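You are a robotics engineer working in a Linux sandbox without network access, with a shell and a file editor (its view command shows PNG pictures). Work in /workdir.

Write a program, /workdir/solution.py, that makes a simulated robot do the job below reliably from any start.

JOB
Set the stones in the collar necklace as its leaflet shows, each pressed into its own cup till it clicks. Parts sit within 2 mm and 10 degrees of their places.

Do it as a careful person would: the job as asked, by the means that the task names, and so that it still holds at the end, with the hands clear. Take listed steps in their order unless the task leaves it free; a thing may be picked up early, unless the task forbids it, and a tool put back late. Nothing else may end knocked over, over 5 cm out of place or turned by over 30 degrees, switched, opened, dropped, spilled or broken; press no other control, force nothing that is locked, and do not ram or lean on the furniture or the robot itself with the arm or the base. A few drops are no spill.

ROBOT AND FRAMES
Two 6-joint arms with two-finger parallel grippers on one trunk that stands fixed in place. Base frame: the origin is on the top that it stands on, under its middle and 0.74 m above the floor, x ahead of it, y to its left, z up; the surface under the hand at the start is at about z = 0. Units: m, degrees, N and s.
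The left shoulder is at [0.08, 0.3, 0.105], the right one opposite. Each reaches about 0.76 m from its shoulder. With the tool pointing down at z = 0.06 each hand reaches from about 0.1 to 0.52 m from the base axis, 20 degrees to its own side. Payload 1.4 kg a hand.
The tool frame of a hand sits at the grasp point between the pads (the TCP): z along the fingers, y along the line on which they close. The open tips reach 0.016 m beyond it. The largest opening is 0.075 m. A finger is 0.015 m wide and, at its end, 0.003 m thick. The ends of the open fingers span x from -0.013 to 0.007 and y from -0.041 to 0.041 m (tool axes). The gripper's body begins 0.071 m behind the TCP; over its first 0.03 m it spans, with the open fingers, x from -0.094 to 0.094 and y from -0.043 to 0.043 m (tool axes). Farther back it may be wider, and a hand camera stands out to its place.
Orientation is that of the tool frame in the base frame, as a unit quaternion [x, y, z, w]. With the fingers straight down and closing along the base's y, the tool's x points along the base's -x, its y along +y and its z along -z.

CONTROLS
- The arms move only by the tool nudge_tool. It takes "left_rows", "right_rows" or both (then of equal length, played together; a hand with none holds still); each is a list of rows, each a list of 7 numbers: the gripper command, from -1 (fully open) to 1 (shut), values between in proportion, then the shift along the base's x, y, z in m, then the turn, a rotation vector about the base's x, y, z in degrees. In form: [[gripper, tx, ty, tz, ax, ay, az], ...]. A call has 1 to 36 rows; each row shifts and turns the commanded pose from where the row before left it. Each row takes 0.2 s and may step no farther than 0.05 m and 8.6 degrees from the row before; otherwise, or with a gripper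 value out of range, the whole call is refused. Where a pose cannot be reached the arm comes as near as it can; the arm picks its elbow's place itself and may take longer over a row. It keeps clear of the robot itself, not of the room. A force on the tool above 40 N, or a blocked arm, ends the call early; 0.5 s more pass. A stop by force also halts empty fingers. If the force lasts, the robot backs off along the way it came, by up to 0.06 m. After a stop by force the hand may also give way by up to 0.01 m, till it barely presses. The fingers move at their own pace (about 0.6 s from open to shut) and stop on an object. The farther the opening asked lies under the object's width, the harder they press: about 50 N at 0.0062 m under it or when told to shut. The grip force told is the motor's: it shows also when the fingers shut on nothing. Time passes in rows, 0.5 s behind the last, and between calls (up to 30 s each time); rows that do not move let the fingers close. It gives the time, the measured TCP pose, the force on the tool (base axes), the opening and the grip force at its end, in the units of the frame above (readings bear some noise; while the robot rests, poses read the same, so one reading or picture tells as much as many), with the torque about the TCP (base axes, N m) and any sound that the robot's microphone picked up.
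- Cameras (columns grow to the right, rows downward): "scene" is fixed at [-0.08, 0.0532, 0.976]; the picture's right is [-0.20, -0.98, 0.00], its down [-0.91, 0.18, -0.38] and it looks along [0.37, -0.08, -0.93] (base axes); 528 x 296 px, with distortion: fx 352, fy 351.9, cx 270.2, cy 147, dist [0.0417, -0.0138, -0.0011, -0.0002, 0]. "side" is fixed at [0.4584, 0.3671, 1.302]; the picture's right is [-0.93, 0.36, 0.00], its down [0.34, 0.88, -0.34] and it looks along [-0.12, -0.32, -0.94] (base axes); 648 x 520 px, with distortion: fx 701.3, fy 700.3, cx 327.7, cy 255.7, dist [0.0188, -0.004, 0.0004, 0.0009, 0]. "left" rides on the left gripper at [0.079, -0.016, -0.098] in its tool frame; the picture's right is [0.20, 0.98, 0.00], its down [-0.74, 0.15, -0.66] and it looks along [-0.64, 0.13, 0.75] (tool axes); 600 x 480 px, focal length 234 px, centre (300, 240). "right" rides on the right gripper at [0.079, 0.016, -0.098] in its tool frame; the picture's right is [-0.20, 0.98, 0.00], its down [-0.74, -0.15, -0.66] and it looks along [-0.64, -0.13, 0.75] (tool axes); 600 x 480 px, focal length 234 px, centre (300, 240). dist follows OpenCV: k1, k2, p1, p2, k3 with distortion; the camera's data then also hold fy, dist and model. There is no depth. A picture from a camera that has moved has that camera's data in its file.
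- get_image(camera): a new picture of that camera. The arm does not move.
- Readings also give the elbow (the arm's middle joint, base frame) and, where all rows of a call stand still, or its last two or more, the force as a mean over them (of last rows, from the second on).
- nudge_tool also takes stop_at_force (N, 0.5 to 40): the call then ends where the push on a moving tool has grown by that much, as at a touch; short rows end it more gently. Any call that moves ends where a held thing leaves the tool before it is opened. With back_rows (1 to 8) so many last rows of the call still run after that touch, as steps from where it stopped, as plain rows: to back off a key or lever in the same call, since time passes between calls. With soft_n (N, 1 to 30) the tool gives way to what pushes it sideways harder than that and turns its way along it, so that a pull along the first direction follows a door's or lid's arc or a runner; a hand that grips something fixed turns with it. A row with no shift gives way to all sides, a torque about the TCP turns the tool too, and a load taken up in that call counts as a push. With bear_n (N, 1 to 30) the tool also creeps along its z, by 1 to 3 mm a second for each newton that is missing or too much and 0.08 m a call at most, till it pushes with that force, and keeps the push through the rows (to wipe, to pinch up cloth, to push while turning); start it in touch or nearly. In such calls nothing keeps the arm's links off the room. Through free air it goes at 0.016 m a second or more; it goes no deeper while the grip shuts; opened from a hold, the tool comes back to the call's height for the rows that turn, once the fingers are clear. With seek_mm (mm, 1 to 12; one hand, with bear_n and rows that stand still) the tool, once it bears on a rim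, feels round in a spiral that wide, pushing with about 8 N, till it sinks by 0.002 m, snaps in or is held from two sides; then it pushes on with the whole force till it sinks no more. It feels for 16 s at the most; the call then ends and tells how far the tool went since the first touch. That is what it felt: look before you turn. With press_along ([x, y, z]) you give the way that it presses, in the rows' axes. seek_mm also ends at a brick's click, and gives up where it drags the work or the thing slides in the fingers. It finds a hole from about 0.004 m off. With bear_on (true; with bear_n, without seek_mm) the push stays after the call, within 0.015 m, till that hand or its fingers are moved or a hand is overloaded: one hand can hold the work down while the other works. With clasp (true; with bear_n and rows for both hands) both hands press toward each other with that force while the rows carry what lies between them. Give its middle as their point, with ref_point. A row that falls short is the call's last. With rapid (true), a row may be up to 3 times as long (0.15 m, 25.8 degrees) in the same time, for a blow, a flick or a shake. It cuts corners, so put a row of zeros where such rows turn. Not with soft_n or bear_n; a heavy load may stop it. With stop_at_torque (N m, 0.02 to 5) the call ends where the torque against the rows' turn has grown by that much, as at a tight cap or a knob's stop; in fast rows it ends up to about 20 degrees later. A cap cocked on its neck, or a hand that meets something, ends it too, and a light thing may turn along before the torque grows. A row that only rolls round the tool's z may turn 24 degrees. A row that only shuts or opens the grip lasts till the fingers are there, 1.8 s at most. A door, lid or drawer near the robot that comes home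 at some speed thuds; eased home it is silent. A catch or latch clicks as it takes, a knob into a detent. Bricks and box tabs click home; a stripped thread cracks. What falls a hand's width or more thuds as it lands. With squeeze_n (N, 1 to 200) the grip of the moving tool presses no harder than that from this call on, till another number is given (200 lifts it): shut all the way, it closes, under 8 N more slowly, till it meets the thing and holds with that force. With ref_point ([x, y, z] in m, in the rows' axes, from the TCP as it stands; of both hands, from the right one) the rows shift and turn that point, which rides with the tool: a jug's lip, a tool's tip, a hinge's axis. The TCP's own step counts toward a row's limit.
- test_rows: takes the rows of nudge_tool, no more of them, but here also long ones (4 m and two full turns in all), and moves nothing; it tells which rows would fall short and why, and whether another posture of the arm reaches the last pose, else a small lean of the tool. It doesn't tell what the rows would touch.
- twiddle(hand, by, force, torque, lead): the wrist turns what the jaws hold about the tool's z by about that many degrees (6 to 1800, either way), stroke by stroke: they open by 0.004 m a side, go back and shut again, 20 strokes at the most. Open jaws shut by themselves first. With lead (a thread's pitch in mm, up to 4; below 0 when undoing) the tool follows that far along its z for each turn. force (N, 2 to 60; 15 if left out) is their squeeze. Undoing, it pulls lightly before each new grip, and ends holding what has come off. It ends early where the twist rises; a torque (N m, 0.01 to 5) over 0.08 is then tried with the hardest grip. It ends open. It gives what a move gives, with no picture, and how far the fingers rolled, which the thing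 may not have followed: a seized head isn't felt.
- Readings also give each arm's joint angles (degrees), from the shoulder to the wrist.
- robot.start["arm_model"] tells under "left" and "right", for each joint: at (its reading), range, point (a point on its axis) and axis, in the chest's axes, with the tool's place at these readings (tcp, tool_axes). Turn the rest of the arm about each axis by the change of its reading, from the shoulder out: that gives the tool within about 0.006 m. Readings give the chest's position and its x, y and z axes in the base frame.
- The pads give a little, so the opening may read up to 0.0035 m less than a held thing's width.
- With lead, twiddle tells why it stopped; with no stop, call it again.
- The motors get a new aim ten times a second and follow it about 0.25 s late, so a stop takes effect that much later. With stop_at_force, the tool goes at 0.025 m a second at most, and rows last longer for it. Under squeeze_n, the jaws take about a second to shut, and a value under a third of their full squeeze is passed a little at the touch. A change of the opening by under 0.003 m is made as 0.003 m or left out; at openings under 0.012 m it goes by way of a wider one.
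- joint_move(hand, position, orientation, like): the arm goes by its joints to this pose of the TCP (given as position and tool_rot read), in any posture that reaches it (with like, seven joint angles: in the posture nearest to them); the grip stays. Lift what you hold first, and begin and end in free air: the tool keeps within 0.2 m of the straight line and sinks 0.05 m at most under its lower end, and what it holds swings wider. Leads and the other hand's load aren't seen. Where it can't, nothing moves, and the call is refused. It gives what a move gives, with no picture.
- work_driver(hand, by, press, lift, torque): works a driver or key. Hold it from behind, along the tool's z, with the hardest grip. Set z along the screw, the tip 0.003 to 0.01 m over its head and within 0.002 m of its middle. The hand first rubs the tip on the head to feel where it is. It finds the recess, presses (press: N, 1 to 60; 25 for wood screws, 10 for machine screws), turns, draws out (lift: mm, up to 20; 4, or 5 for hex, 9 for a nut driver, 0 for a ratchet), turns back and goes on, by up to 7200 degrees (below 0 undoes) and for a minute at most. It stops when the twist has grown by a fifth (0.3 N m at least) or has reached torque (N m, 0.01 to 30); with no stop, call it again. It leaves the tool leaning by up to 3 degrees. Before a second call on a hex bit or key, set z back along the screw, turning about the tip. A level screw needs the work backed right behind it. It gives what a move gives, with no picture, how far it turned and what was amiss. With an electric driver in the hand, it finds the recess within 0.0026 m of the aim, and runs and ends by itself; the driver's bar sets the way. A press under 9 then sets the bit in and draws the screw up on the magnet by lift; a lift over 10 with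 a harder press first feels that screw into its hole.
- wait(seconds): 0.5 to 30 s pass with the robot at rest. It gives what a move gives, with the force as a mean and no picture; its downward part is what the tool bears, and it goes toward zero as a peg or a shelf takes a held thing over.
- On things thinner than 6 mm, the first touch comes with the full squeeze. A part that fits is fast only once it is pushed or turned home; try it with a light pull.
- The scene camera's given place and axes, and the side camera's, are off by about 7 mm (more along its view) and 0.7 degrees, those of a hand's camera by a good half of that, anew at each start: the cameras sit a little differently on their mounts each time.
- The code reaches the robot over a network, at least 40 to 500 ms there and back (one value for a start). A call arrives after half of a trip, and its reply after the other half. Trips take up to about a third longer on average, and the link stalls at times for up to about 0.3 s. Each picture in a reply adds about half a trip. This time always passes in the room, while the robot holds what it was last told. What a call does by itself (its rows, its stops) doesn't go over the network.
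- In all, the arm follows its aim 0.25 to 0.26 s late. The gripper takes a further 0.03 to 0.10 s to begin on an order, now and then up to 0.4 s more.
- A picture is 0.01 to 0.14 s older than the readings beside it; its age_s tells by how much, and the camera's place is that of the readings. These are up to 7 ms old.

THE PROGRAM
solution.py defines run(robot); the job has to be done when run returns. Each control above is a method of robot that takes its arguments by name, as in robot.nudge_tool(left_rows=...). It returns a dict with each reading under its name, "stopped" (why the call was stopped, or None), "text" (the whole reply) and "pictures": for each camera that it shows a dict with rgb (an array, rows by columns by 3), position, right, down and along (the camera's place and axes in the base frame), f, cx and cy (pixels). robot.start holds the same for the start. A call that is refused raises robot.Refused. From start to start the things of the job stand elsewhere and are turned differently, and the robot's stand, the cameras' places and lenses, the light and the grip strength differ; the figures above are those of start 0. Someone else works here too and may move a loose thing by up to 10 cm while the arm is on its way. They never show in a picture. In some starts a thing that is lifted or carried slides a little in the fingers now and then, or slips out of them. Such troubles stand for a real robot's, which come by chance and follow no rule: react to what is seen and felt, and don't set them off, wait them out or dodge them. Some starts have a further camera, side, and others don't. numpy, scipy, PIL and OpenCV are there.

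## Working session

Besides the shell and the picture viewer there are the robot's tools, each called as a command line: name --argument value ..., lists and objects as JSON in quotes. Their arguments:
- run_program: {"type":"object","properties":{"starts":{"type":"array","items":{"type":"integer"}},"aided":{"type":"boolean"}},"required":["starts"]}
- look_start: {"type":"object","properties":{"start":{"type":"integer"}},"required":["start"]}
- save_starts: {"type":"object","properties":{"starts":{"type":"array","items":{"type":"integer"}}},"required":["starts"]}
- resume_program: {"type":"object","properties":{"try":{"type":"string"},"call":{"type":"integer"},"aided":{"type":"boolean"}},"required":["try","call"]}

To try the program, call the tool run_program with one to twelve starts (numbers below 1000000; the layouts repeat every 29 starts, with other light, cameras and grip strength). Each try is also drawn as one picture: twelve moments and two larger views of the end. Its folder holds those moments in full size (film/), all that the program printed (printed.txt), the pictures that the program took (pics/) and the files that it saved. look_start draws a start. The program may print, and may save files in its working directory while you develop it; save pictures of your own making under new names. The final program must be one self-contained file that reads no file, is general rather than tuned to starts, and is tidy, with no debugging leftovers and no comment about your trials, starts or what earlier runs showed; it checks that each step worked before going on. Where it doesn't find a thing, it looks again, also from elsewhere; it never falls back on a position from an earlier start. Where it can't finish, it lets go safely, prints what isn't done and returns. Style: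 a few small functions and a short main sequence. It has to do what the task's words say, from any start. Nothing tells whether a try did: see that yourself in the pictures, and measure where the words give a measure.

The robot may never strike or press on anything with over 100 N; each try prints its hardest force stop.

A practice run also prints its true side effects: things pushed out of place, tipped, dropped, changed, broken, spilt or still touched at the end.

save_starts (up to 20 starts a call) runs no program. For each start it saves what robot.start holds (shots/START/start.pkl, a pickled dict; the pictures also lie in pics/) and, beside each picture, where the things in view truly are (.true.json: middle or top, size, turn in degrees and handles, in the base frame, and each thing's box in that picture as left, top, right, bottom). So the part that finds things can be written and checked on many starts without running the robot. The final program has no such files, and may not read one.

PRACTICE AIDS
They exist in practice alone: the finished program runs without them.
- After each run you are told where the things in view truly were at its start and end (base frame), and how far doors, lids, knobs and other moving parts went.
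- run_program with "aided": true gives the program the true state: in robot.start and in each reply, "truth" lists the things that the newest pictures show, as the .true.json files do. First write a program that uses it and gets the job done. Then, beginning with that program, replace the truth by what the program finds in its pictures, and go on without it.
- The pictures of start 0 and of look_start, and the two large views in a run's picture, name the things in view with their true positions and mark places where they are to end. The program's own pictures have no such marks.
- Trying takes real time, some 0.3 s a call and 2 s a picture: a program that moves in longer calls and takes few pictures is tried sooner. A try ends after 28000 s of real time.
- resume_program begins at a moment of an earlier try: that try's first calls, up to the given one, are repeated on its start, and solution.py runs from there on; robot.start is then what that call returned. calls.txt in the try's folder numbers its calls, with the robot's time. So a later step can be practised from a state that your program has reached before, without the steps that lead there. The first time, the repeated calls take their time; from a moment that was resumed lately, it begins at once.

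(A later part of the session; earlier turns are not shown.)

```bash
cd /workdir; for d in runs/031_*; do echo $d $(wc -c < $d/printed.txt); done; md5sum solution.py; for r in 21 23 26; do ss=$(ls -d runs/0${r}_start* | sed 's/.*start//' | paste -sd,); python tmp/sm.py $r $ss | grep -o -E "== [0-9]+|#[0-9]+ [a-z]{2} [^|]*(SLIP|moved|lost|nohold|nopick)[^|]*" | paste -sd' '; done
```

```text
runs/031_start1025 0
runs/031_start1026 0
runs/031_start1027 0
runs/031_start1028 0
runs/031_start1029 0
runs/031_start1030 0
runs/031_start1031 0
runs/031_start1032 0
300db743a6b06b4305e0bcc52b9b3c1d  solution.py
== 58 #72 te t119(true0)(e62) t135(true0)(e60) R-lost  == 59 #462 pu t0 t0 L SLIP noins  == 61 == 62 #165 re t88 t88 R put SLIP  == 64 == 66 == 67 #504 gr t132(true0)(e57) t138(true0)(e52) L-lost  == 68
== 60 == 63 #143 re t111(true0)(e76) t109(true0)(e76) R-lost  == 65 == 69 == 70 == 71 == 72 == 73 #160 re t0 L moved nopick  #170 re t146(true0)(e80) t87(true0)(e79) L-lost  #475 wh t62(true0)(e175) t90(true0)(e182) R-lost 
== 74 == 75 #72 te t0 L moved nopick  #84 te t65(true0)(e81) t150(true0)(e86) L-lost  == 76 #105 re t45(true0)(e78) t176(true0)(e76) R-lost  == 77 == 78 == 79 #312 wh t79(true0)(e7) t71(true0)(e7) R-lost  == 86 #173 te t0 L moved nopick  #182 te t134(true0)(e73) t71(true0)(e72) L-lost  == 94
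```

run_program --starts '[1033,1034,1035,1036,1037,1041,1042,1043]' --aided false

```text
start 1033: the program ran to its end; ended at 1321 s after 653 calls; force stops 0; side effects: none; picture: runs/032_start1033/film.png
truly, at the start (base frame, m): teal round stone middle [0.307, 0.242, 0.018], turned -116.0 degrees; teal round stone middle [0.353, 0.153, 0.018], turned 75.0 degrees; teal round stone middle [0.461, -0.113, 0.008], turned 153.0 degrees; red round stone middle [0.308, 0.335, 0.008], turned -178.0 degrees; red round stone middle [0.401, -0.092, 0.018], turned 92.0 degrees; white round stone middle [0.235, -0.137, 0.018], turned 143.0 degrees; white round stone middle [0.339, -0.102, 0.018], turned 33.0 degrees; purple square stone middle [0.42, 0.164, 0.017], turned 161.0 degrees; purple square stone middle [0.157, 0.27, 0.007], turned -66.0 degrees; green square stone middle [0.118, -0.166, 0.007], turned -11.0 degrees; green square stone middle [0.303, 0.183, 0.017], turned 56.0 degrees; blue oval stone middle [0.229, 0.317, 0.008], turned 43.0 degrees; pink drop stone middle [0.312, -0.204, 0.018], turned -74.0 degrees; teal t-shirt middle [0.306, -0.512, 0.036], its own corners (two of the hem, then the upper outer ends) [[0.31, -0.591, 0.005], [0.302, -0.519, 0.005], [0.404, -0.463, 0.005], [0.229, -0.567, 0.005]], the middle of its top edge [0.329, -0.428, 0.009], 20% lying open; white basket middle [0.315, -0.515, 0.043], turned 0.0 degrees; short white ring cone middle [0.625, -0.345, 0.028], turned -90.0 degrees
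truly, at the end (base frame, m): teal round stone middle [0.32, 0.087, 0.021], turned 60.0 degrees; teal round stone middle [0.296, 0.031, 0.021], turned 56.0 degrees; teal round stone middle [0.32, -0.025, 0.021], turned 137.0 degrees; red round stone middle [0.302, 0.001, 0.021], turned 140.0 degrees; red round stone middle [0.302, 0.062, 0.021], turned -38.0 degrees; white round stone middle [0.346, -0.042, 0.021], turned -82.0 degrees; white round stone middle [0.346, 0.104, 0.021], turned 43.0 degrees; purple square stone middle [0.265, 0.069, 0.02], turned 0.0 degrees; purple square stone middle [0.265, -0.007, 0.02], turned 180.0 degrees; green square stone middle [0.284, -0.039, 0.02], turned 90.0 degrees; green square stone middle [0.285, 0.101, 0.02], turned 0.0 degrees; blue oval stone middle [0.259, 0.031, 0.021], turned 88.0 degrees; pink drop stone middle [0.218, 0.031, 0.021], turned -89.0 degrees; teal t-shirt middle [0.306, -0.512, 0.036], its own corners (two of the hem, then the upper outer ends) [[0.31, -0.591, 0.005], [0.302, -0.519, 0.005], [0.404, -0.463, 0.005], [0.229, -0.567, 0.005]], the middle of its top edge [0.329, -0.428, 0.009], 20% lying open; white basket middle [0.315, -0.515, 0.043], turned 0.0 degrees

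start 1034: the program ran to its end; ended at 1217 s after 604 calls; force stops 1, the hardest at 40 N; side effects: none; picture: runs/032_start1034/film.png
truly, at the start (base frame, m): teal round stone middle [0.431, 0.159, 0.018], turned 125.0 degrees; teal round stone middle [0.343, 0.172, 0.018], turned -79.0 degrees; teal round stone middle [0.439, 0.118, 0.018], turned -71.0 degrees; red round stone middle [0.498, 0.253, 0.008], turned 178.0 degrees; red round stone middle [0.394, -0.166, 0.018], turned -138.0 degrees; white round stone middle [0.207, -0.242, 0.008], turned 83.0 degrees; white round stone middle [0.453, -0.195, 0.018], turned 169.0 degrees; purple square stone middle [0.375, 0.126, 0.017], turned -167.0 degrees; purple square stone middle [0.264, 0.136, 0.017], turned -59.0 degrees; green square stone middle [0.293, -0.246, 0.017], turned -167.0 degrees; green square stone middle [0.493, 0.166, 0.017], turned -30.0 degrees; blue oval stone middle [0.168, 0.203, 0.008], turned 47.0 degrees; pink drop stone middle [0.296, -0.294, 0.008], turned 85.0 degrees; teal t-shirt middle [0.356, -0.562, 0.036], its own corners (two of the hem, then the upper outer ends) [[0.36, -0.641, 0.005], [0.352, -0.569, 0.005], [0.454, -0.513, 0.005], [0.279, -0.617, 0.005]], the middle of its top edge [0.379, -0.478, 0.009], 20% lying open; white basket middle [0.365, -0.565, 0.043], turned 0.0 degrees; short brown ring cone middle [0.675, 0.295, 0.028], turned -90.0 degrees
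truly, at the end (base frame, m): teal round stone middle [0.369, 0.037, 0.021], turned -77.0 degrees; teal round stone middle [0.368, -0.075, 0.021], turned 69.0 degrees; teal round stone middle [0.345, -0.019, 0.021], turned 110.0 degrees; red round stone middle [0.35, -0.049, 0.021], turned 15.0 degrees; red round stone middle [0.351, 0.012, 0.021], turned 81.0 degrees; white round stone middle [0.394, -0.092, 0.021], turned 141.0 degrees; white round stone middle [0.396, 0.053, 0.021], turned -25.0 degrees; purple square stone middle [0.313, 0.019, 0.02], turned -91.0 degrees; purple square stone middle [0.312, -0.056, 0.02], turned 89.0 degrees; green square stone middle [0.332, -0.089, 0.02], turned -1.0 degrees; green square stone middle [0.334, 0.052, 0.02], turned -90.0 degrees; blue oval stone middle [0.308, -0.018, 0.021], turned 89.0 degrees; pink drop stone middle [0.266, -0.018, 0.021], turned -92.0 degrees; teal t-shirt middle [0.356, -0.562, 0.036], its own corners (two of the hem, then the upper outer ends) [[0.36, -0.641, 0.005], [0.352, -0.569, 0.005], [0.454, -0.513, 0.005], [0.279, -0.617, 0.005]], the middle of its top edge [0.379, -0.478, 0.009], 20% lying open; white basket middle [0.365, -0.565, 0.043], turned 0.0 degrees

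start 1035: the program ran to its end; ended at 1368 s after 604 calls; force stops 1, the hardest at 40 N; side effects: none; picture: runs/032_start1035/film.png
truly, at the start (base frame, m): teal round stone middle [0.38, 0.263, 0.018], turned -48.0 degrees; teal round stone middle [0.361, -0.041, 0.018], turned 49.0 degrees; teal round stone middle [0.313, -0.065, 0.018], turned 34.0 degrees; red round stone middle [0.301, 0.309, 0.018], turned 16.0 degrees; red round stone middle [0.471, -0.067, 0.008], turned -48.0 degrees; white round stone middle [0.283, -0.206, 0.008], turned 147.0 degrees; white round stone middle [0.316, -0.114, 0.018], turned -170.0 degrees; purple square stone middle [0.333, 0.253, 0.017], turned 78.0 degrees; purple square stone middle [0.192, 0.365, 0.007], turned 100.0 degrees; green square stone middle [0.258, -0.086, 0.017], turned -169.0 degrees; green square stone middle [0.357, 0.208, 0.017], turned -43.0 degrees; blue oval stone middle [0.182, 0.268, 0.018], turned 116.0 degrees; pink drop stone middle [0.142, -0.023, 0.008], turned -124.0 degrees; teal t-shirt middle [0.306, -0.462, 0.036], its own corners (two of the hem, then the upper outer ends) [[0.31, -0.541, 0.005], [0.302, -0.469, 0.005], [0.404, -0.413, 0.005], [0.229, -0.517, 0.005]], the middle of its top edge [0.329, -0.378, 0.009], 20% lying open; white basket middle [0.315, -0.465, 0.043], turned 0.0 degrees; short white ring cone middle [0.625, -0.295, 0.028], turned -90.0 degrees
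truly, at the end (base frame, m): teal round stone middle [0.317, 0.136, 0.021], turned 115.0 degrees; teal round stone middle [0.295, 0.079, 0.021], turned -100.0 degrees; teal round stone middle [0.319, 0.023, 0.021], turned 44.0 degrees; red round stone middle [0.3, 0.11, 0.021], turned 60.0 degrees; red round stone middle [0.301, 0.049, 0.021], turned -149.0 degrees; white round stone middle [0.346, 0.007, 0.021], turned -49.0 degrees; white round stone middle [0.343, 0.153, 0.021], turned 82.0 degrees; purple square stone middle [0.262, 0.116, 0.02], turned -179.0 degrees; purple square stone middle [0.264, 0.041, 0.02], turned 91.0 degrees; green square stone middle [0.284, 0.009, 0.02], turned 1.0 degrees; green square stone middle [0.282, 0.149, 0.02], turned -89.0 degrees; blue oval stone middle [0.258, 0.078, 0.021], turned 91.0 degrees; pink drop stone middle [0.216, 0.078, 0.021], turned -90.0 degrees; teal t-shirt middle [0.306, -0.462, 0.036], its own corners (two of the hem, then the upper outer ends) [[0.31, -0.541, 0.005], [0.302, -0.469, 0.005], [0.404, -0.413, 0.005], [0.229, -0.517, 0.005]], the middle of its top edge [0.329, -0.378, 0.009], 20% lying open; white basket middle [0.315, -0.465, 0.043], turned 0.0 degrees; collar necklace middle [0.315, 0.079, 0.013], turned -89.0 degrees

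start 1036: the program ran to its end; ended at 1335 s after 620 calls; force stops 0; side effects: none; picture: runs/032_start1036/film.png
truly, at the start (base frame, m): teal round stone middle [0.434, 0.201, 0.018], turned 148.0 degrees; teal round stone middle [0.419, 0.141, 0.018], turned -72.0 degrees; teal round stone middle [0.352, -0.155, 0.018], turned 19.0 degrees; red round stone middle [0.387, 0.213, 0.018], turned -129.0 degrees; red round stone middle [0.312, -0.161, 0.018], turned 92.0 degrees; white round stone middle [0.184, -0.18, 0.018], turned -9.0 degrees; white round stone middle [0.471, -0.192, 0.008], turned -11.0 degrees; purple square stone middle [0.342, 0.174, 0.017], turned 135.0 degrees; purple square stone middle [0.192, 0.288, 0.007], turned 31.0 degrees; green square stone middle [0.301, -0.268, 0.017], turned -2.0 degrees; green square stone middle [0.384, 0.147, 0.017], turned 86.0 degrees; blue oval stone middle [0.128, 0.173, 0.008], turned 122.0 degrees; pink drop stone middle [0.262, -0.152, 0.018], turned 64.0 degrees; short brown ring cone middle [0.625, 0.295, 0.028], turned -90.0 degrees; short white ring cone middle [0.625, -0.395, 0.028], turned -90.0 degrees; short beige ring cone middle [0.625, 0.405, 0.028], turned -90.0 degrees
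truly, at the end (base frame, m): teal round stone middle [0.318, -0.077, 0.021], turned 128.0 degrees; teal round stone middle [0.318, 0.036, 0.021], turned -69.0 degrees; teal round stone middle [0.294, -0.021, 0.021], turned 24.0 degrees; red round stone middle [0.301, -0.051, 0.021], turned -140.0 degrees; red round stone middle [0.3, 0.01, 0.021], turned -36.0 degrees; white round stone middle [0.345, -0.093, 0.021], turned -36.0 degrees; white round stone middle [0.344, 0.053, 0.021], turned -67.0 degrees; purple square stone middle [0.262, 0.017, 0.02], turned 90.0 degrees; purple square stone middle [0.263, -0.059, 0.02], turned 1.0 degrees; green square stone middle [0.283, -0.091, 0.02], turned -180.0 degrees; green square stone middle [0.282, 0.049, 0.02], turned 1.0 degrees; blue oval stone middle [0.257, -0.021, 0.021], turned 88.0 degrees; pink drop stone middle [0.216, -0.021, 0.021], turned -91.0 degrees; teal t-shirt middle [0.306, -0.562, 0.036], its own corners (two of the hem, then the upper outer ends) [[0.31, -0.641, 0.005], [0.302, -0.569, 0.005], [0.404, -0.513, 0.005], [0.229, -0.617, 0.005]], the middle of its top edge [0.329, -0.478, 0.009], 20% lying open; white basket middle [0.315, -0.565, 0.043], turned 0.0 degrees

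start 1037: the program ran to its end; ended at 1409 s after 735 calls; force stops 0; side effects: none; picture: runs/032_start1037/film.png
truly, at the start (base frame, m): teal round stone middle [0.406, 0.236, 0.018], turned 43.0 degrees; teal round stone middle [0.419, 0.156, 0.018], turned 66.0 degrees; teal round stone middle [0.523, -0.159, 0.008], turned -15.0 degrees; red round stone middle [0.517, 0.33, 0.008], turned -72.0 degrees; red round stone middle [0.352, -0.173, 0.018], turned 126.0 degrees; white round stone middle [0.287, -0.126, 0.018], turned -148.0 degrees; white round stone middle [0.429, -0.093, 0.018], turned -110.0 degrees; purple square stone middle [0.371, 0.166, 0.017], turned 160.0 degrees; purple square stone middle [0.262, 0.318, 0.007], turned 1.0 degrees; green square stone middle [0.207, -0.12, 0.007], turned -146.0 degrees; green square stone middle [0.481, 0.222, 0.017], turned -142.0 degrees; blue oval stone middle [0.231, 0.194, 0.018], turned -29.0 degrees; pink drop stone middle [0.19, -0.046, 0.008], turned -172.0 degrees; teal t-shirt middle [0.356, -0.512, 0.036], its own corners (two of the hem, then the upper outer ends) [[0.36, -0.591, 0.005], [0.352, -0.519, 0.005], [0.454, -0.463, 0.005], [0.279, -0.567, 0.005]], the middle of its top edge [0.379, -0.428, 0.009], 20% lying open; white basket middle [0.365, -0.515, 0.043], turned 0.0 degrees; black project board middle [0.36, 0.03, 0.01], turned -90.0 degrees
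truly, at the end (base frame, m): teal round stone middle [0.373, 0.092, 0.021], turned -172.0 degrees; teal round stone middle [0.349, 0.036, 0.021], turned -115.0 degrees; teal round stone middle [0.374, -0.02, 0.021], turned 133.0 degrees; red round stone middle [0.356, 0.005, 0.021], turned -23.0 degrees; red round stone middle [0.355, 0.066, 0.021], turned -157.0 degrees; white round stone middle [0.4, -0.036, 0.021], turned 28.0 degrees; white round stone middle [0.399, 0.109, 0.021], turned -112.0 degrees; purple square stone middle [0.317, 0.073, 0.02], turned 90.0 degrees; purple square stone middle [0.318, -0.002, 0.02], turned 0.0 degrees; green square stone middle [0.338, -0.034, 0.02], turned 0.0 degrees; green square stone middle [0.337, 0.106, 0.02], turned 0.0 degrees; blue oval stone middle [0.312, 0.036, 0.021], turned 90.0 degrees; pink drop stone middle [0.271, 0.035, 0.021], turned -90.0 degrees; teal t-shirt middle [0.356, -0.512, 0.036], its own corners (two of the hem, then the upper outer ends) [[0.36, -0.591, 0.005], [0.352, -0.519, 0.005], [0.454, -0.463, 0.005], [0.279, -0.567, 0.005]], the middle of its top edge [0.379, -0.428, 0.009], 20% lying open; white basket middle [0.365, -0.515, 0.043], turned 0.0 degrees

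start 1041: the program ran to its end; ended at 1395 s after 717 calls; force stops 0; side effects: none; picture: runs/032_start1041/film.png
truly, at the start (base frame, m): teal round stone middle [0.34, 0.235, 0.018], turned -68.0 degrees; teal round stone middle [0.36, 0.18, 0.018], turned 106.0 degrees; teal round stone middle [0.46, -0.057, 0.008], turned 35.0 degrees; red round stone middle [0.406, 0.27, 0.018], turned -167.0 degrees; red round stone middle [0.359, -0.188, 0.018], turned -111.0 degrees; white round stone middle [0.199, -0.201, 0.018], turned 83.0 degrees; white round stone middle [0.458, -0.177, 0.008], turned 90.0 degrees; purple square stone middle [0.437, 0.164, 0.017], turned 21.0 degrees; purple square stone middle [0.2, 0.317, 0.007], turned -45.0 degrees; green square stone middle [0.156, -0.134, 0.009], turned 4.0 degrees; green square stone middle [0.466, 0.254, 0.009], turned -69.0 degrees; blue oval stone middle [0.13, 0.184, 0.008], turned -147.0 degrees; pink drop stone middle [0.133, -0.198, 0.008], turned 144.0 degrees; teal t-shirt middle [0.306, -0.512, 0.036], its own corners (two of the hem, then the upper outer ends) [[0.31, -0.591, 0.005], [0.302, -0.519, 0.005], [0.404, -0.463, 0.005], [0.229, -0.567, 0.005]], the middle of its top edge [0.329, -0.428, 0.009], 20% lying open; short brown ring cone middle [0.625, 0.345, 0.028], turned -90.0 degrees; white basket middle [0.315, -0.515, 0.043], turned 0.0 degrees
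truly, at the end (base frame, m): teal round stone middle [0.315, 0.085, 0.021], turned -149.0 degrees; teal round stone middle [0.292, 0.029, 0.021], turned -21.0 degrees; teal round stone middle [0.316, -0.027, 0.021], turned 116.0 degrees; red round stone middle [0.297, 0.059, 0.021], turned -138.0 degrees; red round stone middle [0.298, -0.002, 0.021], turned -72.0 degrees; white round stone middle [0.343, -0.044, 0.021], turned -124.0 degrees; white round stone middle [0.341, 0.102, 0.021], turned -129.0 degrees; purple square stone middle [0.259, 0.066, 0.02], turned 1.0 degrees; purple square stone middle [0.261, -0.01, 0.02], turned -89.0 degrees; green square stone middle [0.281, -0.042, 0.02], turned 1.0 degrees; green square stone middle [0.279, 0.099, 0.02], turned 91.0 degrees; blue oval stone middle [0.255, 0.028, 0.021], turned -90.0 degrees; pink drop stone middle [0.213, 0.027, 0.021], turned -90.0 degrees; teal t-shirt middle [0.306, -0.512, 0.036], its own corners (two of the hem, then the upper outer ends) [[0.31, -0.591, 0.005], [0.302, -0.519, 0.005], [0.404, -0.463, 0.005], [0.229, -0.567, 0.005]], the middle of its top edge [0.329, -0.428, 0.009], 20% lying open; white basket middle [0.315, -0.515, 0.043], turned 0.0 degrees; short beige ring cone middle [0.625, 0.455, 0.028], turned -90.0 degrees

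start 1042: the program ran to its end; ended at 1348 s after 691 calls; force stops 0; side effects: none; picture: runs/032_start1042/film.png
truly, at the start (base frame, m): teal round stone middle [0.355, 0.152, 0.018], turned 106.0 degrees; teal round stone middle [0.442, 0.23, 0.018], turned 72.0 degrees; teal round stone middle [0.336, -0.13, 0.018], turned 33.0 degrees; red round stone middle [0.42, 0.268, 0.018], turned -26.0 degrees; red round stone middle [0.469, -0.14, 0.008], turned 157.0 degrees; white round stone middle [0.278, -0.196, 0.018], turned -25.0 degrees; white round stone middle [0.342, -0.173, 0.018], turned 23.0 degrees; purple square stone middle [0.334, 0.238, 0.017], turned 105.0 degrees; purple square stone middle [0.211, 0.278, 0.017], turned -158.0 degrees; green square stone middle [0.171, -0.191, 0.017], turned -178.0 degrees; green square stone middle [0.385, 0.199, 0.017], turned 167.0 degrees; blue oval stone middle [0.143, 0.186, 0.008], turned 58.0 degrees; pink drop stone middle [0.162, -0.035, 0.013], turned -67.0 degrees; teal t-shirt middle [0.306, -0.512, 0.036], its own corners (two of the hem, then the upper outer ends) [[0.31, -0.591, 0.005], [0.302, -0.519, 0.005], [0.404, -0.463, 0.005], [0.229, -0.567, 0.005]], the middle of its top edge [0.329, -0.428, 0.009], 20% lying open; white basket middle [0.315, -0.515, 0.043], turned 0.0 degrees; short brown ring cone middle [0.625, 0.345, 0.028], turned -90.0 degrees
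truly, at the end (base frame, m): teal round stone middle [0.296, 0.028, 0.021], turned 178.0 degrees; teal round stone middle [0.318, 0.085, 0.021], turned 0.0 degrees; teal round stone middle [0.321, -0.028, 0.021], turned -43.0 degrees; red round stone middle [0.301, 0.058, 0.021], turned -48.0 degrees; red round stone middle [0.303, -0.002, 0.021], turned -91.0 degrees; white round stone middle [0.348, -0.044, 0.021], turned -52.0 degrees; white round stone middle [0.344, 0.102, 0.021], turned 141.0 degrees; purple square stone middle [0.263, 0.065, 0.02], turned -89.0 degrees; purple square stone middle [0.265, -0.011, 0.02], turned -179.0 degrees; green square stone middle [0.286, -0.043, 0.02], turned -179.0 degrees; green square stone middle [0.282, 0.098, 0.02], turned -179.0 degrees; blue oval stone middle [0.259, 0.027, 0.021], turned 91.0 degrees; pink drop stone middle [0.218, 0.026, 0.021], turned -88.0 degrees; teal t-shirt middle [0.306, -0.512, 0.036], its own corners (two of the hem, then the upper outer ends) [[0.31, -0.591, 0.005], [0.302, -0.519, 0.005], [0.404, -0.463, 0.005], [0.229, -0.567, 0.005]], the middle of its top edge [0.329, -0.428, 0.009], 20% lying open; white basket middle [0.315, -0.515, 0.043], turned 0.0 degrees; short beige ring cone middle [0.625, 0.455, 0.028], turned -90.0 degrees

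start 1043: the program ran to its end; ended at 1551 s after 796 calls; force stops 0; side effects: none; picture: runs/032_start1043/film.png
truly, at the start (base frame, m): teal round stone middle [0.414, 0.103, 0.018], turned -160.0 degrees; teal round stone middle [0.311, 0.021, 0.018], turned 137.0 degrees; teal round stone middle [0.318, -0.262, 0.018], turned -108.0 degrees; red round stone middle [0.291, 0.15, 0.008], turned 129.0 degrees; red round stone middle [0.375, -0.292, 0.018], turned -26.0 degrees; white round stone middle [0.125, -0.316, 0.008], turned -84.0 degrees; white round stone middle [0.349, -0.327, 0.018], turned -134.0 degrees; purple square stone middle [0.291, 0.099, 0.017], turned -9.0 degrees; purple square stone middle [0.192, 0.039, 0.017], turned -70.0 degrees; green square stone middle [0.307, -0.369, 0.017], turned -69.0 degrees; green square stone middle [0.368, 0.086, 0.017], turned 73.0 degrees; blue oval stone middle [0.185, 0.177, 0.009], turned -103.0 degrees; pink drop stone middle [0.256, -0.409, 0.008], turned 129.0 degrees; collar leaflet middle [0.58, -0.194, 0.133], turned -89.0 degrees; black project board middle [0.31, -0.12, 0.01], turned -90.0 degrees; collar necklace middle [0.315, -0.12, 0.013], turned -90.0 degrees
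truly, at the end (base frame, m): teal round stone middle [0.32, -0.064, 0.021], turned -170.0 degrees; teal round stone middle [0.296, -0.12, 0.021], turned 135.0 degrees; teal round stone middle [0.32, -0.176, 0.021], turned -56.0 degrees; red round stone middle [0.302, -0.151, 0.021], turned -140.0 degrees; red round stone middle [0.302, -0.09, 0.021], turned -104.0 degrees; white round stone middle [0.346, -0.193, 0.021], turned -53.0 degrees; white round stone middle [0.346, -0.047, 0.021], turned -73.0 degrees; purple square stone middle [0.264, -0.158, 0.02], turned -179.0 degrees; purple square stone middle [0.264, -0.083, 0.02], turned 90.0 degrees; green square stone middle [0.284, -0.191, 0.02], turned 90.0 degrees; green square stone middle [0.284, -0.05, 0.02], turned 90.0 degrees; blue oval stone middle [0.259, -0.121, 0.021], turned 89.0 degrees; pink drop stone middle [0.218, -0.121, 0.021], turned -90.0 degrees; teal t-shirt middle [0.306, -0.662, 0.036], its own corners (two of the hem, then the upper outer ends) [[0.31, -0.741, 0.005], [0.302, -0.669, 0.005], [0.404, -0.613, 0.005], [0.229, -0.717, 0.005]], the middle of its top edge [0.329, -0.578, 0.009], 20% lying open; white basket middle [0.315, -0.665, 0.043], turned 0.0 degrees; collar necklace middle [0.317, -0.12, 0.013], turned -90.0 degrees
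```

```bash
cd /workdir; for d in runs/032_*; do echo -n "$(wc -c < $d/printed.txt) "; done; echo; python - <<'E'
import glob
for s in (1034,1035,1036):
    L=[l.split() for l in open(f'/workdir/runs/032_start{s}/calls.txt') if l[0].isdigit()]
    t=[float(l[1]) for l in L]; n=[l[3] for l in L]; print('==',s)
    for i in range(6,len(L)):
        if n[i]=='joint_move' and n[i-1]=='nudge_tool':
            j=i-1
            while n[j]=='nudge_tool': j-=1
            if n[j]=='get_image' and i-j>=5: print(L[i][0],[round(t[k]-t[k-1],1) for k in range(j+1,i)])
E
```

```text
0 0 0 0 0 0 0 0 
== 1034
106 [3.1, 3.1, 4.2, 1.6, 2.0]
144 [3.2, 3.0, 4.2, 1.0, 1.4, 2.0]
201 [3.1, 3.0, 4.2, 1.6, 2.1]
237 [3.2, 3.0, 4.2, 1.6, 2.0]
265 [3.2, 3.0, 4.2, 1.6, 2.1]
306 [3.1, 3.0, 4.2, 1.6, 2.1]
368 [3.2, 3.0, 4.2, 1.6, 2.0]
397 [3.1, 3.0, 4.3, 1.4, 2.0]
440 [3.1, 3.0, 4.2, 1.7, 2.0]
476 [3.1, 3.0, 4.2, 1.7, 2.0]
511 [3.2, 3.0, 4.2, 1.6, 2.0]
567 [3.1, 3.0, 4.3, 1.6, 2.0]
602 [3.1, 3.0, 4.3, 1.6, 2.0]
== 1035
106 [3.4, 3.3, 4.4, 1.1, 1.7, 2.2]
144 [3.5, 3.2, 4.5, 2.2, 2.3]
240 [3.5, 3.2, 4.4, 2.3, 2.2]
274 [3.4, 3.3, 4.4, 2.5, 2.2]
311 [3.4, 3.3, 4.4, 1.8, 2.3]
349 [3.5, 3.2, 4.4, 2.3, 2.2]
387 [3.5, 3.2, 4.4, 1.9, 2.2]
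423 [3.5, 3.2, 4.5, 2.2, 2.3]
461 [3.4, 3.2, 4.5, 2.2, 2.3]
495 [3.4, 3.3, 4.4, 2.2, 2.3]
527 [3.5, 4.4, 1.8, 2.3]
566 [3.5, 3.2, 4.4, 2.3, 2.2]
602 [3.4, 3.3, 4.4, 2.3, 2.2]
== 1036
105 [3.5, 3.2, 4.4, 2.2, 2.3]
149 [3.4, 3.3, 4.5, 2.2, 2.3]
184 [3.4, 3.3, 4.4, 2.2, 2.2]
213 [3.4, 4.4, 2.2, 2.2]
245 [3.4, 3.1, 4.4, 2.0, 2.3]
311 [3.4, 3.2, 4.4, 1.6, 2.2]
348 [3.4, 4.4, 2.1, 2.2]
385 [3.5, 3.2, 4.5, 1.8, 2.2]
449 [3.4, 4.5, 2.2, 2.2]
483 [3.5, 3.2, 4.5, 1.9, 2.2]
521 [3.5, 3.2, 4.4, 1.8, 2.2]
562 [3.4, 3.2, 4.4, 2.2, 2.2]
618 [3.4, 3.1, 3.3, 4.5, 1.7, 2.2]
```

View /workdir/runs/032_start1037/film.png

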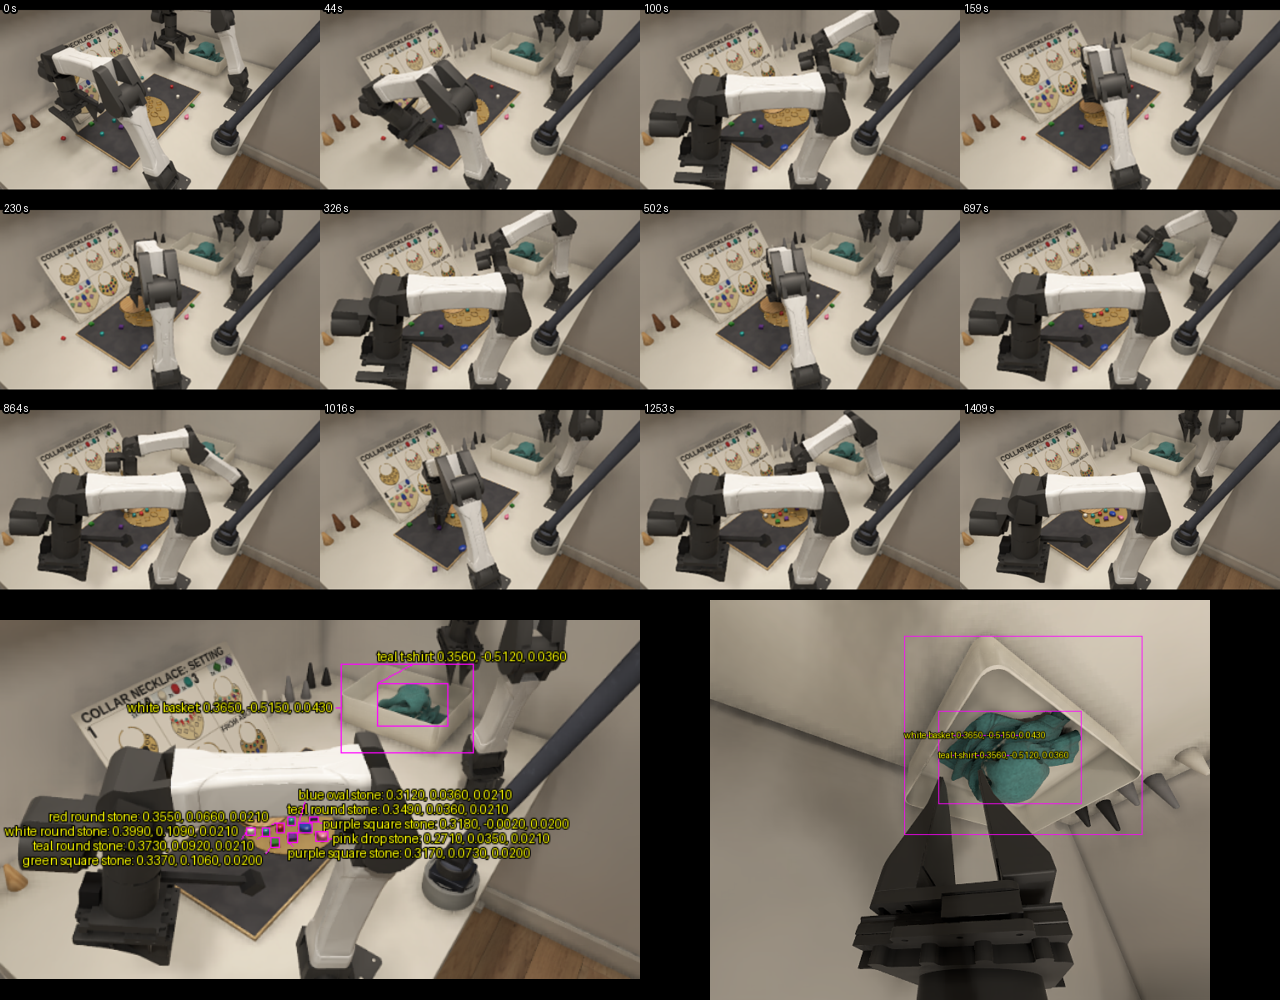

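run_program --starts '[1038,1039,1040,1044,1045]' --aided false

```text
start 1038: the program ran to its end; ended at 1630 s after 862 calls; force stops 1, the hardest at 43 N; side effects: none; picture: runs/033_start1038/film.png
truly, at the start (base frame, m): teal round stone middle [0.438, 0.096, 0.018], turned -59.0 degrees; teal round stone middle [0.497, 0.074, 0.018], turned -3.0 degrees; teal round stone middle [0.464, -0.195, 0.018], turned 101.0 degrees; red round stone middle [0.473, 0.229, 0.008], turned 4.0 degrees; red round stone middle [0.424, -0.259, 0.018], turned -49.0 degrees; white round stone middle [0.226, -0.226, 0.018], turned -128.0 degrees; white round stone middle [0.477, -0.281, 0.018], turned 128.0 degrees; purple square stone middle [0.392, 0.062, 0.017], turned 116.0 degrees; purple square stone middle [0.231, 0.12, 0.017], turned 72.0 degrees; green square stone middle [0.162, -0.242, 0.007], turned 116.0 degrees; green square stone middle [0.486, 0.132, 0.017], turned 73.0 degrees; blue oval stone middle [0.19, 0.188, 0.008], turned -26.0 degrees; pink drop stone middle [0.305, -0.344, 0.007], turned 179.0 degrees; black project board middle [0.36, -0.07, 0.01], turned -90.0 degrees; collar necklace middle [0.365, -0.07, 0.013], turned -90.0 degrees; short brown ring cone middle [0.675, 0.245, 0.028], turned -90.0 degrees
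truly, at the end (base frame, m): teal round stone middle [0.369, -0.014, 0.021], turned 129.0 degrees; teal round stone middle [0.37, -0.127, 0.021], turned -175.0 degrees; teal round stone middle [0.346, -0.071, 0.021], turned -79.0 degrees; red round stone middle [0.352, -0.101, 0.021], turned 144.0 degrees; red round stone middle [0.351, -0.04, 0.021], turned -91.0 degrees; white round stone middle [0.395, 0.003, 0.021], turned -154.0 degrees; white round stone middle [0.397, -0.143, 0.021], turned 163.0 degrees; purple square stone middle [0.314, -0.034, 0.02], turned 90.0 degrees; purple square stone middle [0.315, -0.109, 0.02], turned -179.0 degrees; green square stone middle [0.335, -0.141, 0.02], turned 91.0 degrees; green square stone middle [0.333, -0.001, 0.02], turned 91.0 degrees; blue oval stone middle [0.309, -0.072, 0.021], turned 89.0 degrees; pink drop stone middle [0.268, -0.072, 0.021], turned -89.0 degrees; teal t-shirt middle [0.356, -0.612, 0.036], its own corners (two of the hem, then the upper outer ends) [[0.36, -0.691, 0.005], [0.352, -0.619, 0.005], [0.454, -0.563, 0.005], [0.279, -0.667, 0.005]], the middle of its top edge [0.379, -0.528, 0.009], 20% lying open; white basket middle [0.365, -0.615, 0.043], turned 0.0 degrees; collar necklace middle [0.366, -0.071, 0.013], turned -89.0 degrees

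start 1039: the program ran to its end; ended at 1208 s after 622 calls; force stops 0; side effects: none; picture: runs/033_start1039/film.png
truly, at the start (base frame, m): teal round stone middle [0.445, 0.162, 0.018], turned -86.0 degrees; teal round stone middle [0.473, -0.173, 0.018], turned 75.0 degrees; teal round stone middle [0.374, -0.218, 0.018], turned -58.0 degrees; red round stone middle [0.422, 0.233, 0.018], turned 12.0 degrees; red round stone middle [0.428, -0.245, 0.018], turned -16.0 degrees; white round stone middle [0.181, -0.083, 0.008], turned 54.0 degrees; white round stone middle [0.417, -0.18, 0.018], turned 95.0 degrees; purple square stone middle [0.355, 0.178, 0.017], turned 164.0 degrees; purple square stone middle [0.206, 0.132, 0.007], turned -165.0 degrees; green square stone middle [0.252, -0.182, 0.017], turned 6.0 degrees; green square stone middle [0.485, 0.188, 0.017], turned 154.0 degrees; blue oval stone middle [0.191, 0.222, 0.008], turned 117.0 degrees; pink drop stone middle [0.336, -0.146, 0.018], turned -131.0 degrees; teal t-shirt middle [0.356, -0.562, 0.036], its own corners (two of the hem, then the upper outer ends) [[0.36, -0.641, 0.005], [0.352, -0.569, 0.005], [0.454, -0.513, 0.005], [0.279, -0.617, 0.005]], the middle of its top edge [0.379, -0.478, 0.009], 20% lying open; white basket middle [0.365, -0.565, 0.043], turned 0.0 degrees; short brown ring cone middle [0.675, 0.295, 0.028], turned -90.0 degrees
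truly, at the end (base frame, m): teal round stone middle [0.367, 0.035, 0.021], turned -89.0 degrees; teal round stone middle [0.345, -0.022, 0.021], turned 106.0 degrees; teal round stone middle [0.37, -0.077, 0.021], turned 159.0 degrees; red round stone middle [0.35, 0.009, 0.021], turned 156.0 degrees; red round stone middle [0.352, -0.052, 0.021], turned -165.0 degrees; white round stone middle [0.397, -0.093, 0.021], turned 19.0 degrees; white round stone middle [0.393, 0.052, 0.021], turned -22.0 degrees; purple square stone middle [0.312, 0.015, 0.02], turned 91.0 degrees; purple square stone middle [0.314, -0.06, 0.02], turned 1.0 degrees; green square stone middle [0.335, -0.092, 0.02], turned 2.0 degrees; green square stone middle [0.331, 0.048, 0.02], turned -88.0 degrees; blue oval stone middle [0.308, -0.023, 0.021], turned 93.0 degrees; pink drop stone middle [0.267, -0.024, 0.021], turned -89.0 degrees; teal t-shirt middle [0.356, -0.562, 0.036], its own corners (two of the hem, then the upper outer ends) [[0.36, -0.641, 0.005], [0.352, -0.569, 0.005], [0.454, -0.513, 0.005], [0.279, -0.617, 0.005]], the middle of its top edge [0.379, -0.478, 0.009], 20% lying open; white basket middle [0.365, -0.565, 0.043], turned 0.0 degrees

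start 1040: the program ran to its end; ended at 2791 s after 1515 calls; force stops 0; side effects: none; picture: runs/033_start1040/film.png
truly, at the start (base frame, m): teal round stone middle [0.513, 0.188, 0.008], turned 93.0 degrees; teal round stone middle [0.437, 0.143, 0.018], turned -39.0 degrees; teal round stone middle [0.459, -0.204, 0.018], turned -82.0 degrees; red round stone middle [0.332, 0.22, 0.018], turned -138.0 degrees; red round stone middle [0.39, -0.215, 0.018], turned -39.0 degrees; white round stone middle [0.338, -0.335, 0.008], turned 170.0 degrees; white round stone middle [0.49, 0.12, 0.018], turned -27.0 degrees; purple square stone middle [0.367, 0.136, 0.017], turned 7.0 degrees; purple square stone middle [0.26, 0.276, 0.007], turned 180.0 degrees; green square stone middle [0.185, -0.062, 0.007], turned -144.0 degrees; green square stone middle [0.458, 0.193, 0.017], turned 44.0 degrees; blue oval stone middle [0.198, 0.203, 0.008], turned 60.0 degrees; pink drop stone middle [0.288, -0.215, 0.018], turned 76.0 degrees; teal t-shirt middle [0.356, -0.562, 0.036], its own corners (two of the hem, then the upper outer ends) [[0.36, -0.641, 0.005], [0.352, -0.569, 0.005], [0.454, -0.513, 0.005], [0.279, -0.617, 0.005]], the middle of its top edge [0.379, -0.478, 0.009], 20% lying open; white basket middle [0.365, -0.565, 0.043], turned 0.0 degrees; short brown ring cone middle [0.675, 0.295, 0.028], turned -90.0 degrees
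truly, at the end (base frame, m): teal round stone middle [0.368, 0.035, 0.021], turned 62.0 degrees; teal round stone middle [0.344, -0.021, 0.021], turned 108.0 degrees; teal round stone middle [0.368, -0.077, 0.021], turned -60.0 degrees; red round stone middle [0.35, 0.01, 0.021], turned 18.0 degrees; red round stone middle [0.35, -0.051, 0.021], turned 148.0 degrees; white round stone middle [0.394, -0.094, 0.021], turned -34.0 degrees; white round stone middle [0.394, 0.052, 0.021], turned 155.0 degrees; purple square stone middle [0.312, 0.017, 0.02], turned 180.0 degrees; purple square stone middle [0.312, -0.059, 0.02], turned 180.0 degrees; green square stone middle [0.332, 0.049, 0.02], turned 89.0 degrees; green square stone middle [0.332, -0.091, 0.02], turned -179.0 degrees; blue oval stone middle [0.307, -0.021, 0.021], turned 89.0 degrees; pink drop stone middle [0.266, -0.021, 0.021], turned -90.0 degrees; teal t-shirt middle [0.356, -0.562, 0.036], its own corners (two of the hem, then the upper outer ends) [[0.36, -0.641, 0.005], [0.352, -0.569, 0.005], [0.454, -0.513, 0.005], [0.279, -0.617, 0.005]], the middle of its top edge [0.379, -0.478, 0.009], 20% lying open; white basket middle [0.365, -0.565, 0.043], turned 0.0 degrees

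start 1044: the program ran to its end; ended at 1582 s after 693 calls; force stops 0; side effects: none; picture: runs/033_start1044/film.png
truly, at the start (base frame, m): teal round stone middle [0.514, 0.127, 0.008], turned 116.0 degrees; teal round stone middle [0.34, 0.184, 0.018], turned 158.0 degrees; teal round stone middle [0.412, -0.159, 0.018], turned 24.0 degrees; red round stone middle [0.496, 0.249, 0.008], turned 73.0 degrees; red round stone middle [0.509, -0.17, 0.008], turned -71.0 degrees; white round stone middle [0.177, -0.103, 0.008], turned 74.0 degrees; white round stone middle [0.411, 0.105, 0.018], turned 113.0 degrees; purple square stone middle [0.462, 0.193, 0.017], turned 77.0 degrees; purple square stone middle [0.222, 0.187, 0.017], turned 44.0 degrees; green square stone middle [0.168, -0.207, 0.007], turned 168.0 degrees; green square stone middle [0.469, 0.107, 0.017], turned -6.0 degrees; blue oval stone middle [0.247, 0.277, 0.008], turned -116.0 degrees; pink drop stone middle [0.186, -0.002, 0.008], turned 118.0 degrees; teal t-shirt middle [0.356, -0.562, 0.036], its own corners (two of the hem, then the upper outer ends) [[0.36, -0.641, 0.005], [0.352, -0.569, 0.005], [0.454, -0.513, 0.005], [0.279, -0.617, 0.005]], the middle of its top edge [0.379, -0.478, 0.009], 20% lying open; white basket middle [0.365, -0.565, 0.043], turned 0.0 degrees; short brown ring cone middle [0.675, 0.295, 0.028], turned -90.0 degrees
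truly, at the end (base frame, m): teal round stone middle [0.37, -0.077, 0.021], turned -85.0 degrees; teal round stone middle [0.37, 0.036, 0.021], turned 112.0 degrees; teal round stone middle [0.346, -0.02, 0.021], turned -158.0 degrees; red round stone middle [0.352, -0.051, 0.021], turned -168.0 degrees; red round stone middle [0.353, 0.01, 0.021], turned -43.0 degrees; white round stone middle [0.396, -0.093, 0.021], turned -131.0 degrees; white round stone middle [0.397, 0.052, 0.021], turned -91.0 degrees; purple square stone middle [0.314, -0.058, 0.02], turned 90.0 degrees; purple square stone middle [0.315, 0.017, 0.02], turned 90.0 degrees; green square stone middle [0.334, -0.091, 0.02], turned 0.0 degrees; green square stone middle [0.335, 0.05, 0.02], turned 0.0 degrees; blue oval stone middle [0.309, -0.02, 0.021], turned -91.0 degrees; pink drop stone middle [0.268, -0.02, 0.021], turned -90.0 degrees; teal t-shirt middle [0.356, -0.562, 0.036], its own corners (two of the hem, then the upper outer ends) [[0.36, -0.641, 0.005], [0.352, -0.569, 0.005], [0.454, -0.513, 0.005], [0.279, -0.617, 0.005]], the middle of its top edge [0.379, -0.478, 0.009], 20% lying open; white basket middle [0.365, -0.565, 0.043], turned 0.0 degrees

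start 1045: the program ran to its end; ended at 1261 s after 644 calls; force stops 0; side effects: none; picture: runs/033_start1045/film.png
truly, at the start (base frame, m): teal round stone middle [0.362, 0.146, 0.018], turned -170.0 degrees; teal round stone middle [0.295, 0.196, 0.018], turned -26.0 degrees; teal round stone middle [0.425, -0.202, 0.018], turned -86.0 degrees; red round stone middle [0.127, 0.097, 0.008], turned -90.0 degrees; red round stone middle [0.325, -0.223, 0.018], turned 32.0 degrees; white round stone middle [0.155, -0.243, 0.008], turned -1.0 degrees; white round stone middle [0.393, -0.147, 0.018], turned -12.0 degrees; purple square stone middle [0.445, 0.126, 0.017], turned -177.0 degrees; purple square stone middle [0.149, 0.247, 0.007], turned -134.0 degrees; green square stone middle [0.188, -0.199, 0.017], turned -45.0 degrees; green square stone middle [0.337, 0.195, 0.017], turned -103.0 degrees; blue oval stone middle [0.127, 0.164, 0.008], turned -163.0 degrees; pink drop stone middle [0.116, -0.186, 0.008], turned 5.0 degrees; short brown ring cone middle [0.625, 0.295, 0.028], turned -90.0 degrees; short white ring cone middle [0.625, -0.395, 0.028], turned -90.0 degrees; short beige ring cone middle [0.625, 0.405, 0.028], turned -90.0 degrees
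truly, at the end (base frame, m): teal round stone middle [0.295, -0.019, 0.021], turned -3.0 degrees; teal round stone middle [0.319, 0.037, 0.021], turned -83.0 degrees; teal round stone middle [0.319, -0.076, 0.021], turned -50.0 degrees; red round stone middle [0.301, 0.011, 0.021], turned 105.0 degrees; red round stone middle [0.301, -0.05, 0.021], turned 41.0 degrees; white round stone middle [0.345, -0.092, 0.021], turned 151.0 degrees; white round stone middle [0.345, 0.053, 0.021], turned -156.0 degrees; purple square stone middle [0.263, 0.018, 0.02], turned 0.0 degrees; purple square stone middle [0.264, -0.057, 0.02], turned 90.0 degrees; green square stone middle [0.284, -0.09, 0.02], turned 180.0 degrees; green square stone middle [0.283, 0.051, 0.02], turned 90.0 degrees; blue oval stone middle [0.258, -0.02, 0.021], turned -90.0 degrees; pink drop stone middle [0.217, -0.02, 0.021], turned -91.0 degrees; teal t-shirt middle [0.306, -0.562, 0.036], its own corners (two of the hem, then the upper outer ends) [[0.31, -0.641, 0.005], [0.302, -0.569, 0.005], [0.404, -0.513, 0.005], [0.229, -0.617, 0.005]], the middle of its top edge [0.329, -0.478, 0.009], 20% lying open; white basket middle [0.315, -0.565, 0.043], turned 0.0 degrees; short beige ring cone middle [0.625, 0.405, 0.028], turned -90.0 degrees
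```

View /workdir/runs/033_start1040/film.png

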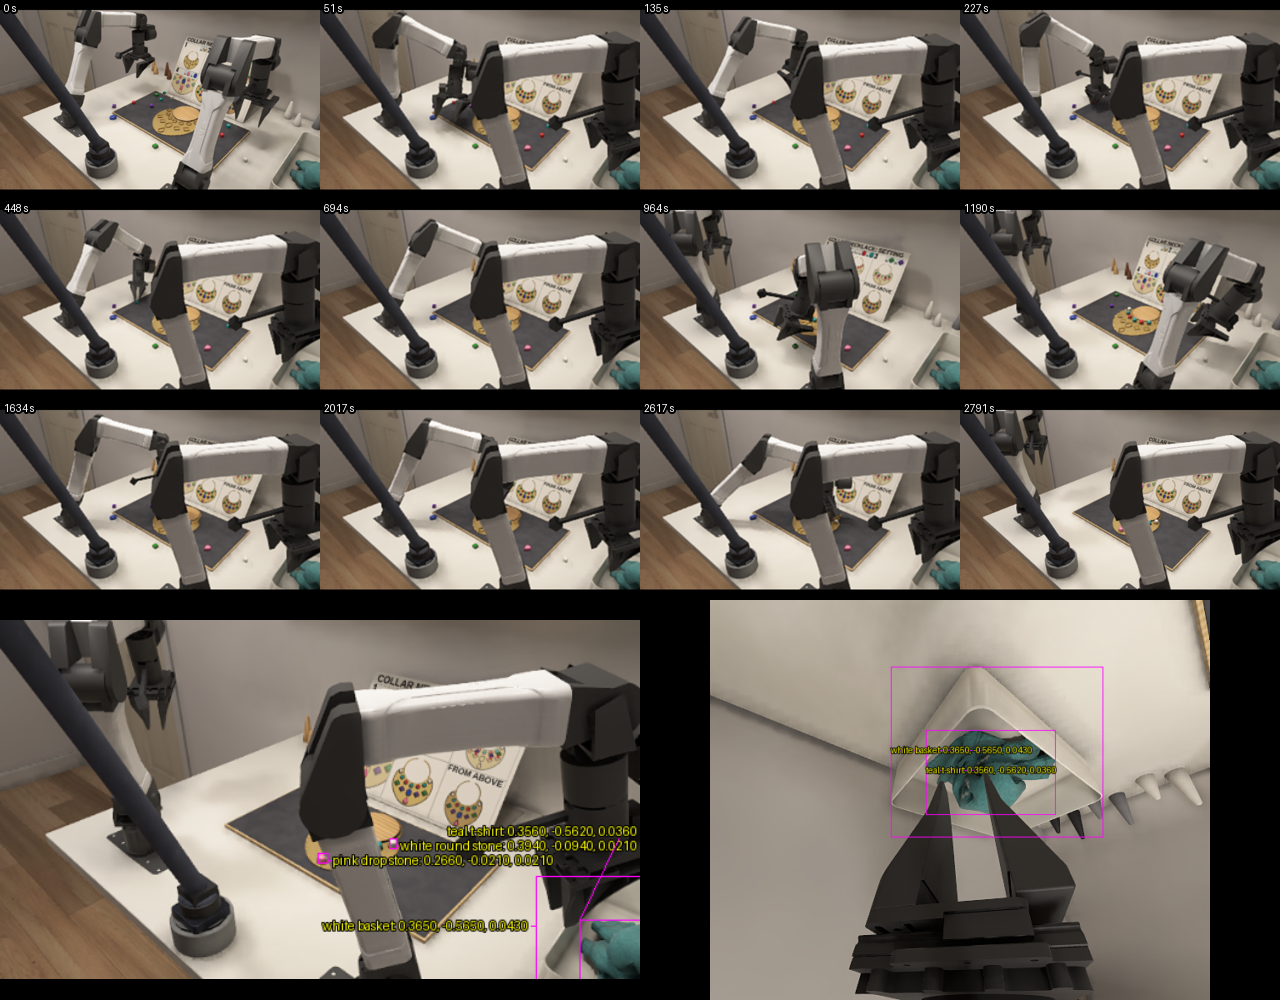

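```bash
cd /workdir; for d in runs/033_*; do echo -n "$(wc -c < $d/printed.txt) "; done; echo; python - <<'E'
import glob
for s in (1038,1040):
    L=[l.split() for l in open(f'/workdir/runs/033_start{s}/calls.txt') if l[0].isdigit()]
    t=[float(l[1]) for l in L]; n=[l[3] for l in L]; print('==',s)
    for i in range(6,len(L)):
        if n[i]=='joint_move' and n[i-1]=='nudge_tool':
            j=i-1
            while n[j]=='nudge_tool': j-=1
            if n[j]=='get_image' and i-j>=5: print(L[i][0],t[i],[round(t[k]-t[k-1],1) for k in range(j+1,i)])
E
ls runs/033_start1040/pics | wc -l; ls runs/033_start1040/pics | head -4
```

```text
0 0 0 0 0 
== 1038
113 196.4 [3.1, 2.9, 4.2, 1.6, 1.9]
149 268.4 [3.0, 3.0, 4.2, 1.5, 2.0]
210 397.2 [3.1, 2.9, 4.2, 1.5, 2.0]
238 462.1 [3.0, 3.0, 4.2, 1.5, 2.0]
303 599.5 [3.1, 2.9, 4.2, 1.6, 1.9]
339 664.5 [3.1, 2.9, 4.2, 1.5, 2.1]
377 740.1 [3.1, 2.9, 4.2, 1.6, 1.9]
410 808.0 [3.1, 3.0, 4.1, 1.6, 2.0]
572 1113.9 [3.1, 3.0, 4.1, 1.4, 1.9]
607 1182.9 [3.0, 3.0, 4.2, 1.5, 2.0]
653 1258.5 [3.1, 3.0, 4.3, 1.5, 2.0]
721 1386.6 [3.0, 3.0, 4.2, 1.5, 2.0]
860 1623.5 [3.0, 3.0, 4.1, 1.4, 2.0]
== 1040
108 191.3 [3.1, 3.0, 4.2, 1.6, 2.0]
148 273.7 [3.1, 3.1, 4.2, 1.6, 2.0]
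181 349.2 [3.2, 3.0, 4.2, 1.4, 2.0]
276 535.6 [3.1, 3.0, 4.2, 1.7, 2.0]
313 615.7 [3.1, 3.0, 4.2, 1.6, 2.1]
352 705.4 [3.1, 3.1, 4.2, 1.6, 2.0]
1274 2301.3 [3.1, 3.0, 4.2, 1.6, 2.0]
1311 2385.8 [3.1, 3.0, 4.2, 1.6, 2.0]
1358 2471.1 [3.1, 3.0, 4.2, 1.6, 2.0]
1398 2549.0 [3.1, 3.0, 4.2, 1.6, 2.0]
1435 2632.0 [3.1, 3.0, 4.2, 1.6, 2.0]
1477 2717.6 [3.1, 3.0, 4.2, 1.6, 2.0]
1513 2785.5 [3.2, 3.0, 4.2, 1.6, 2.0]
1108
000_left.json
000_left.png
000_right.json
000_right.png
```

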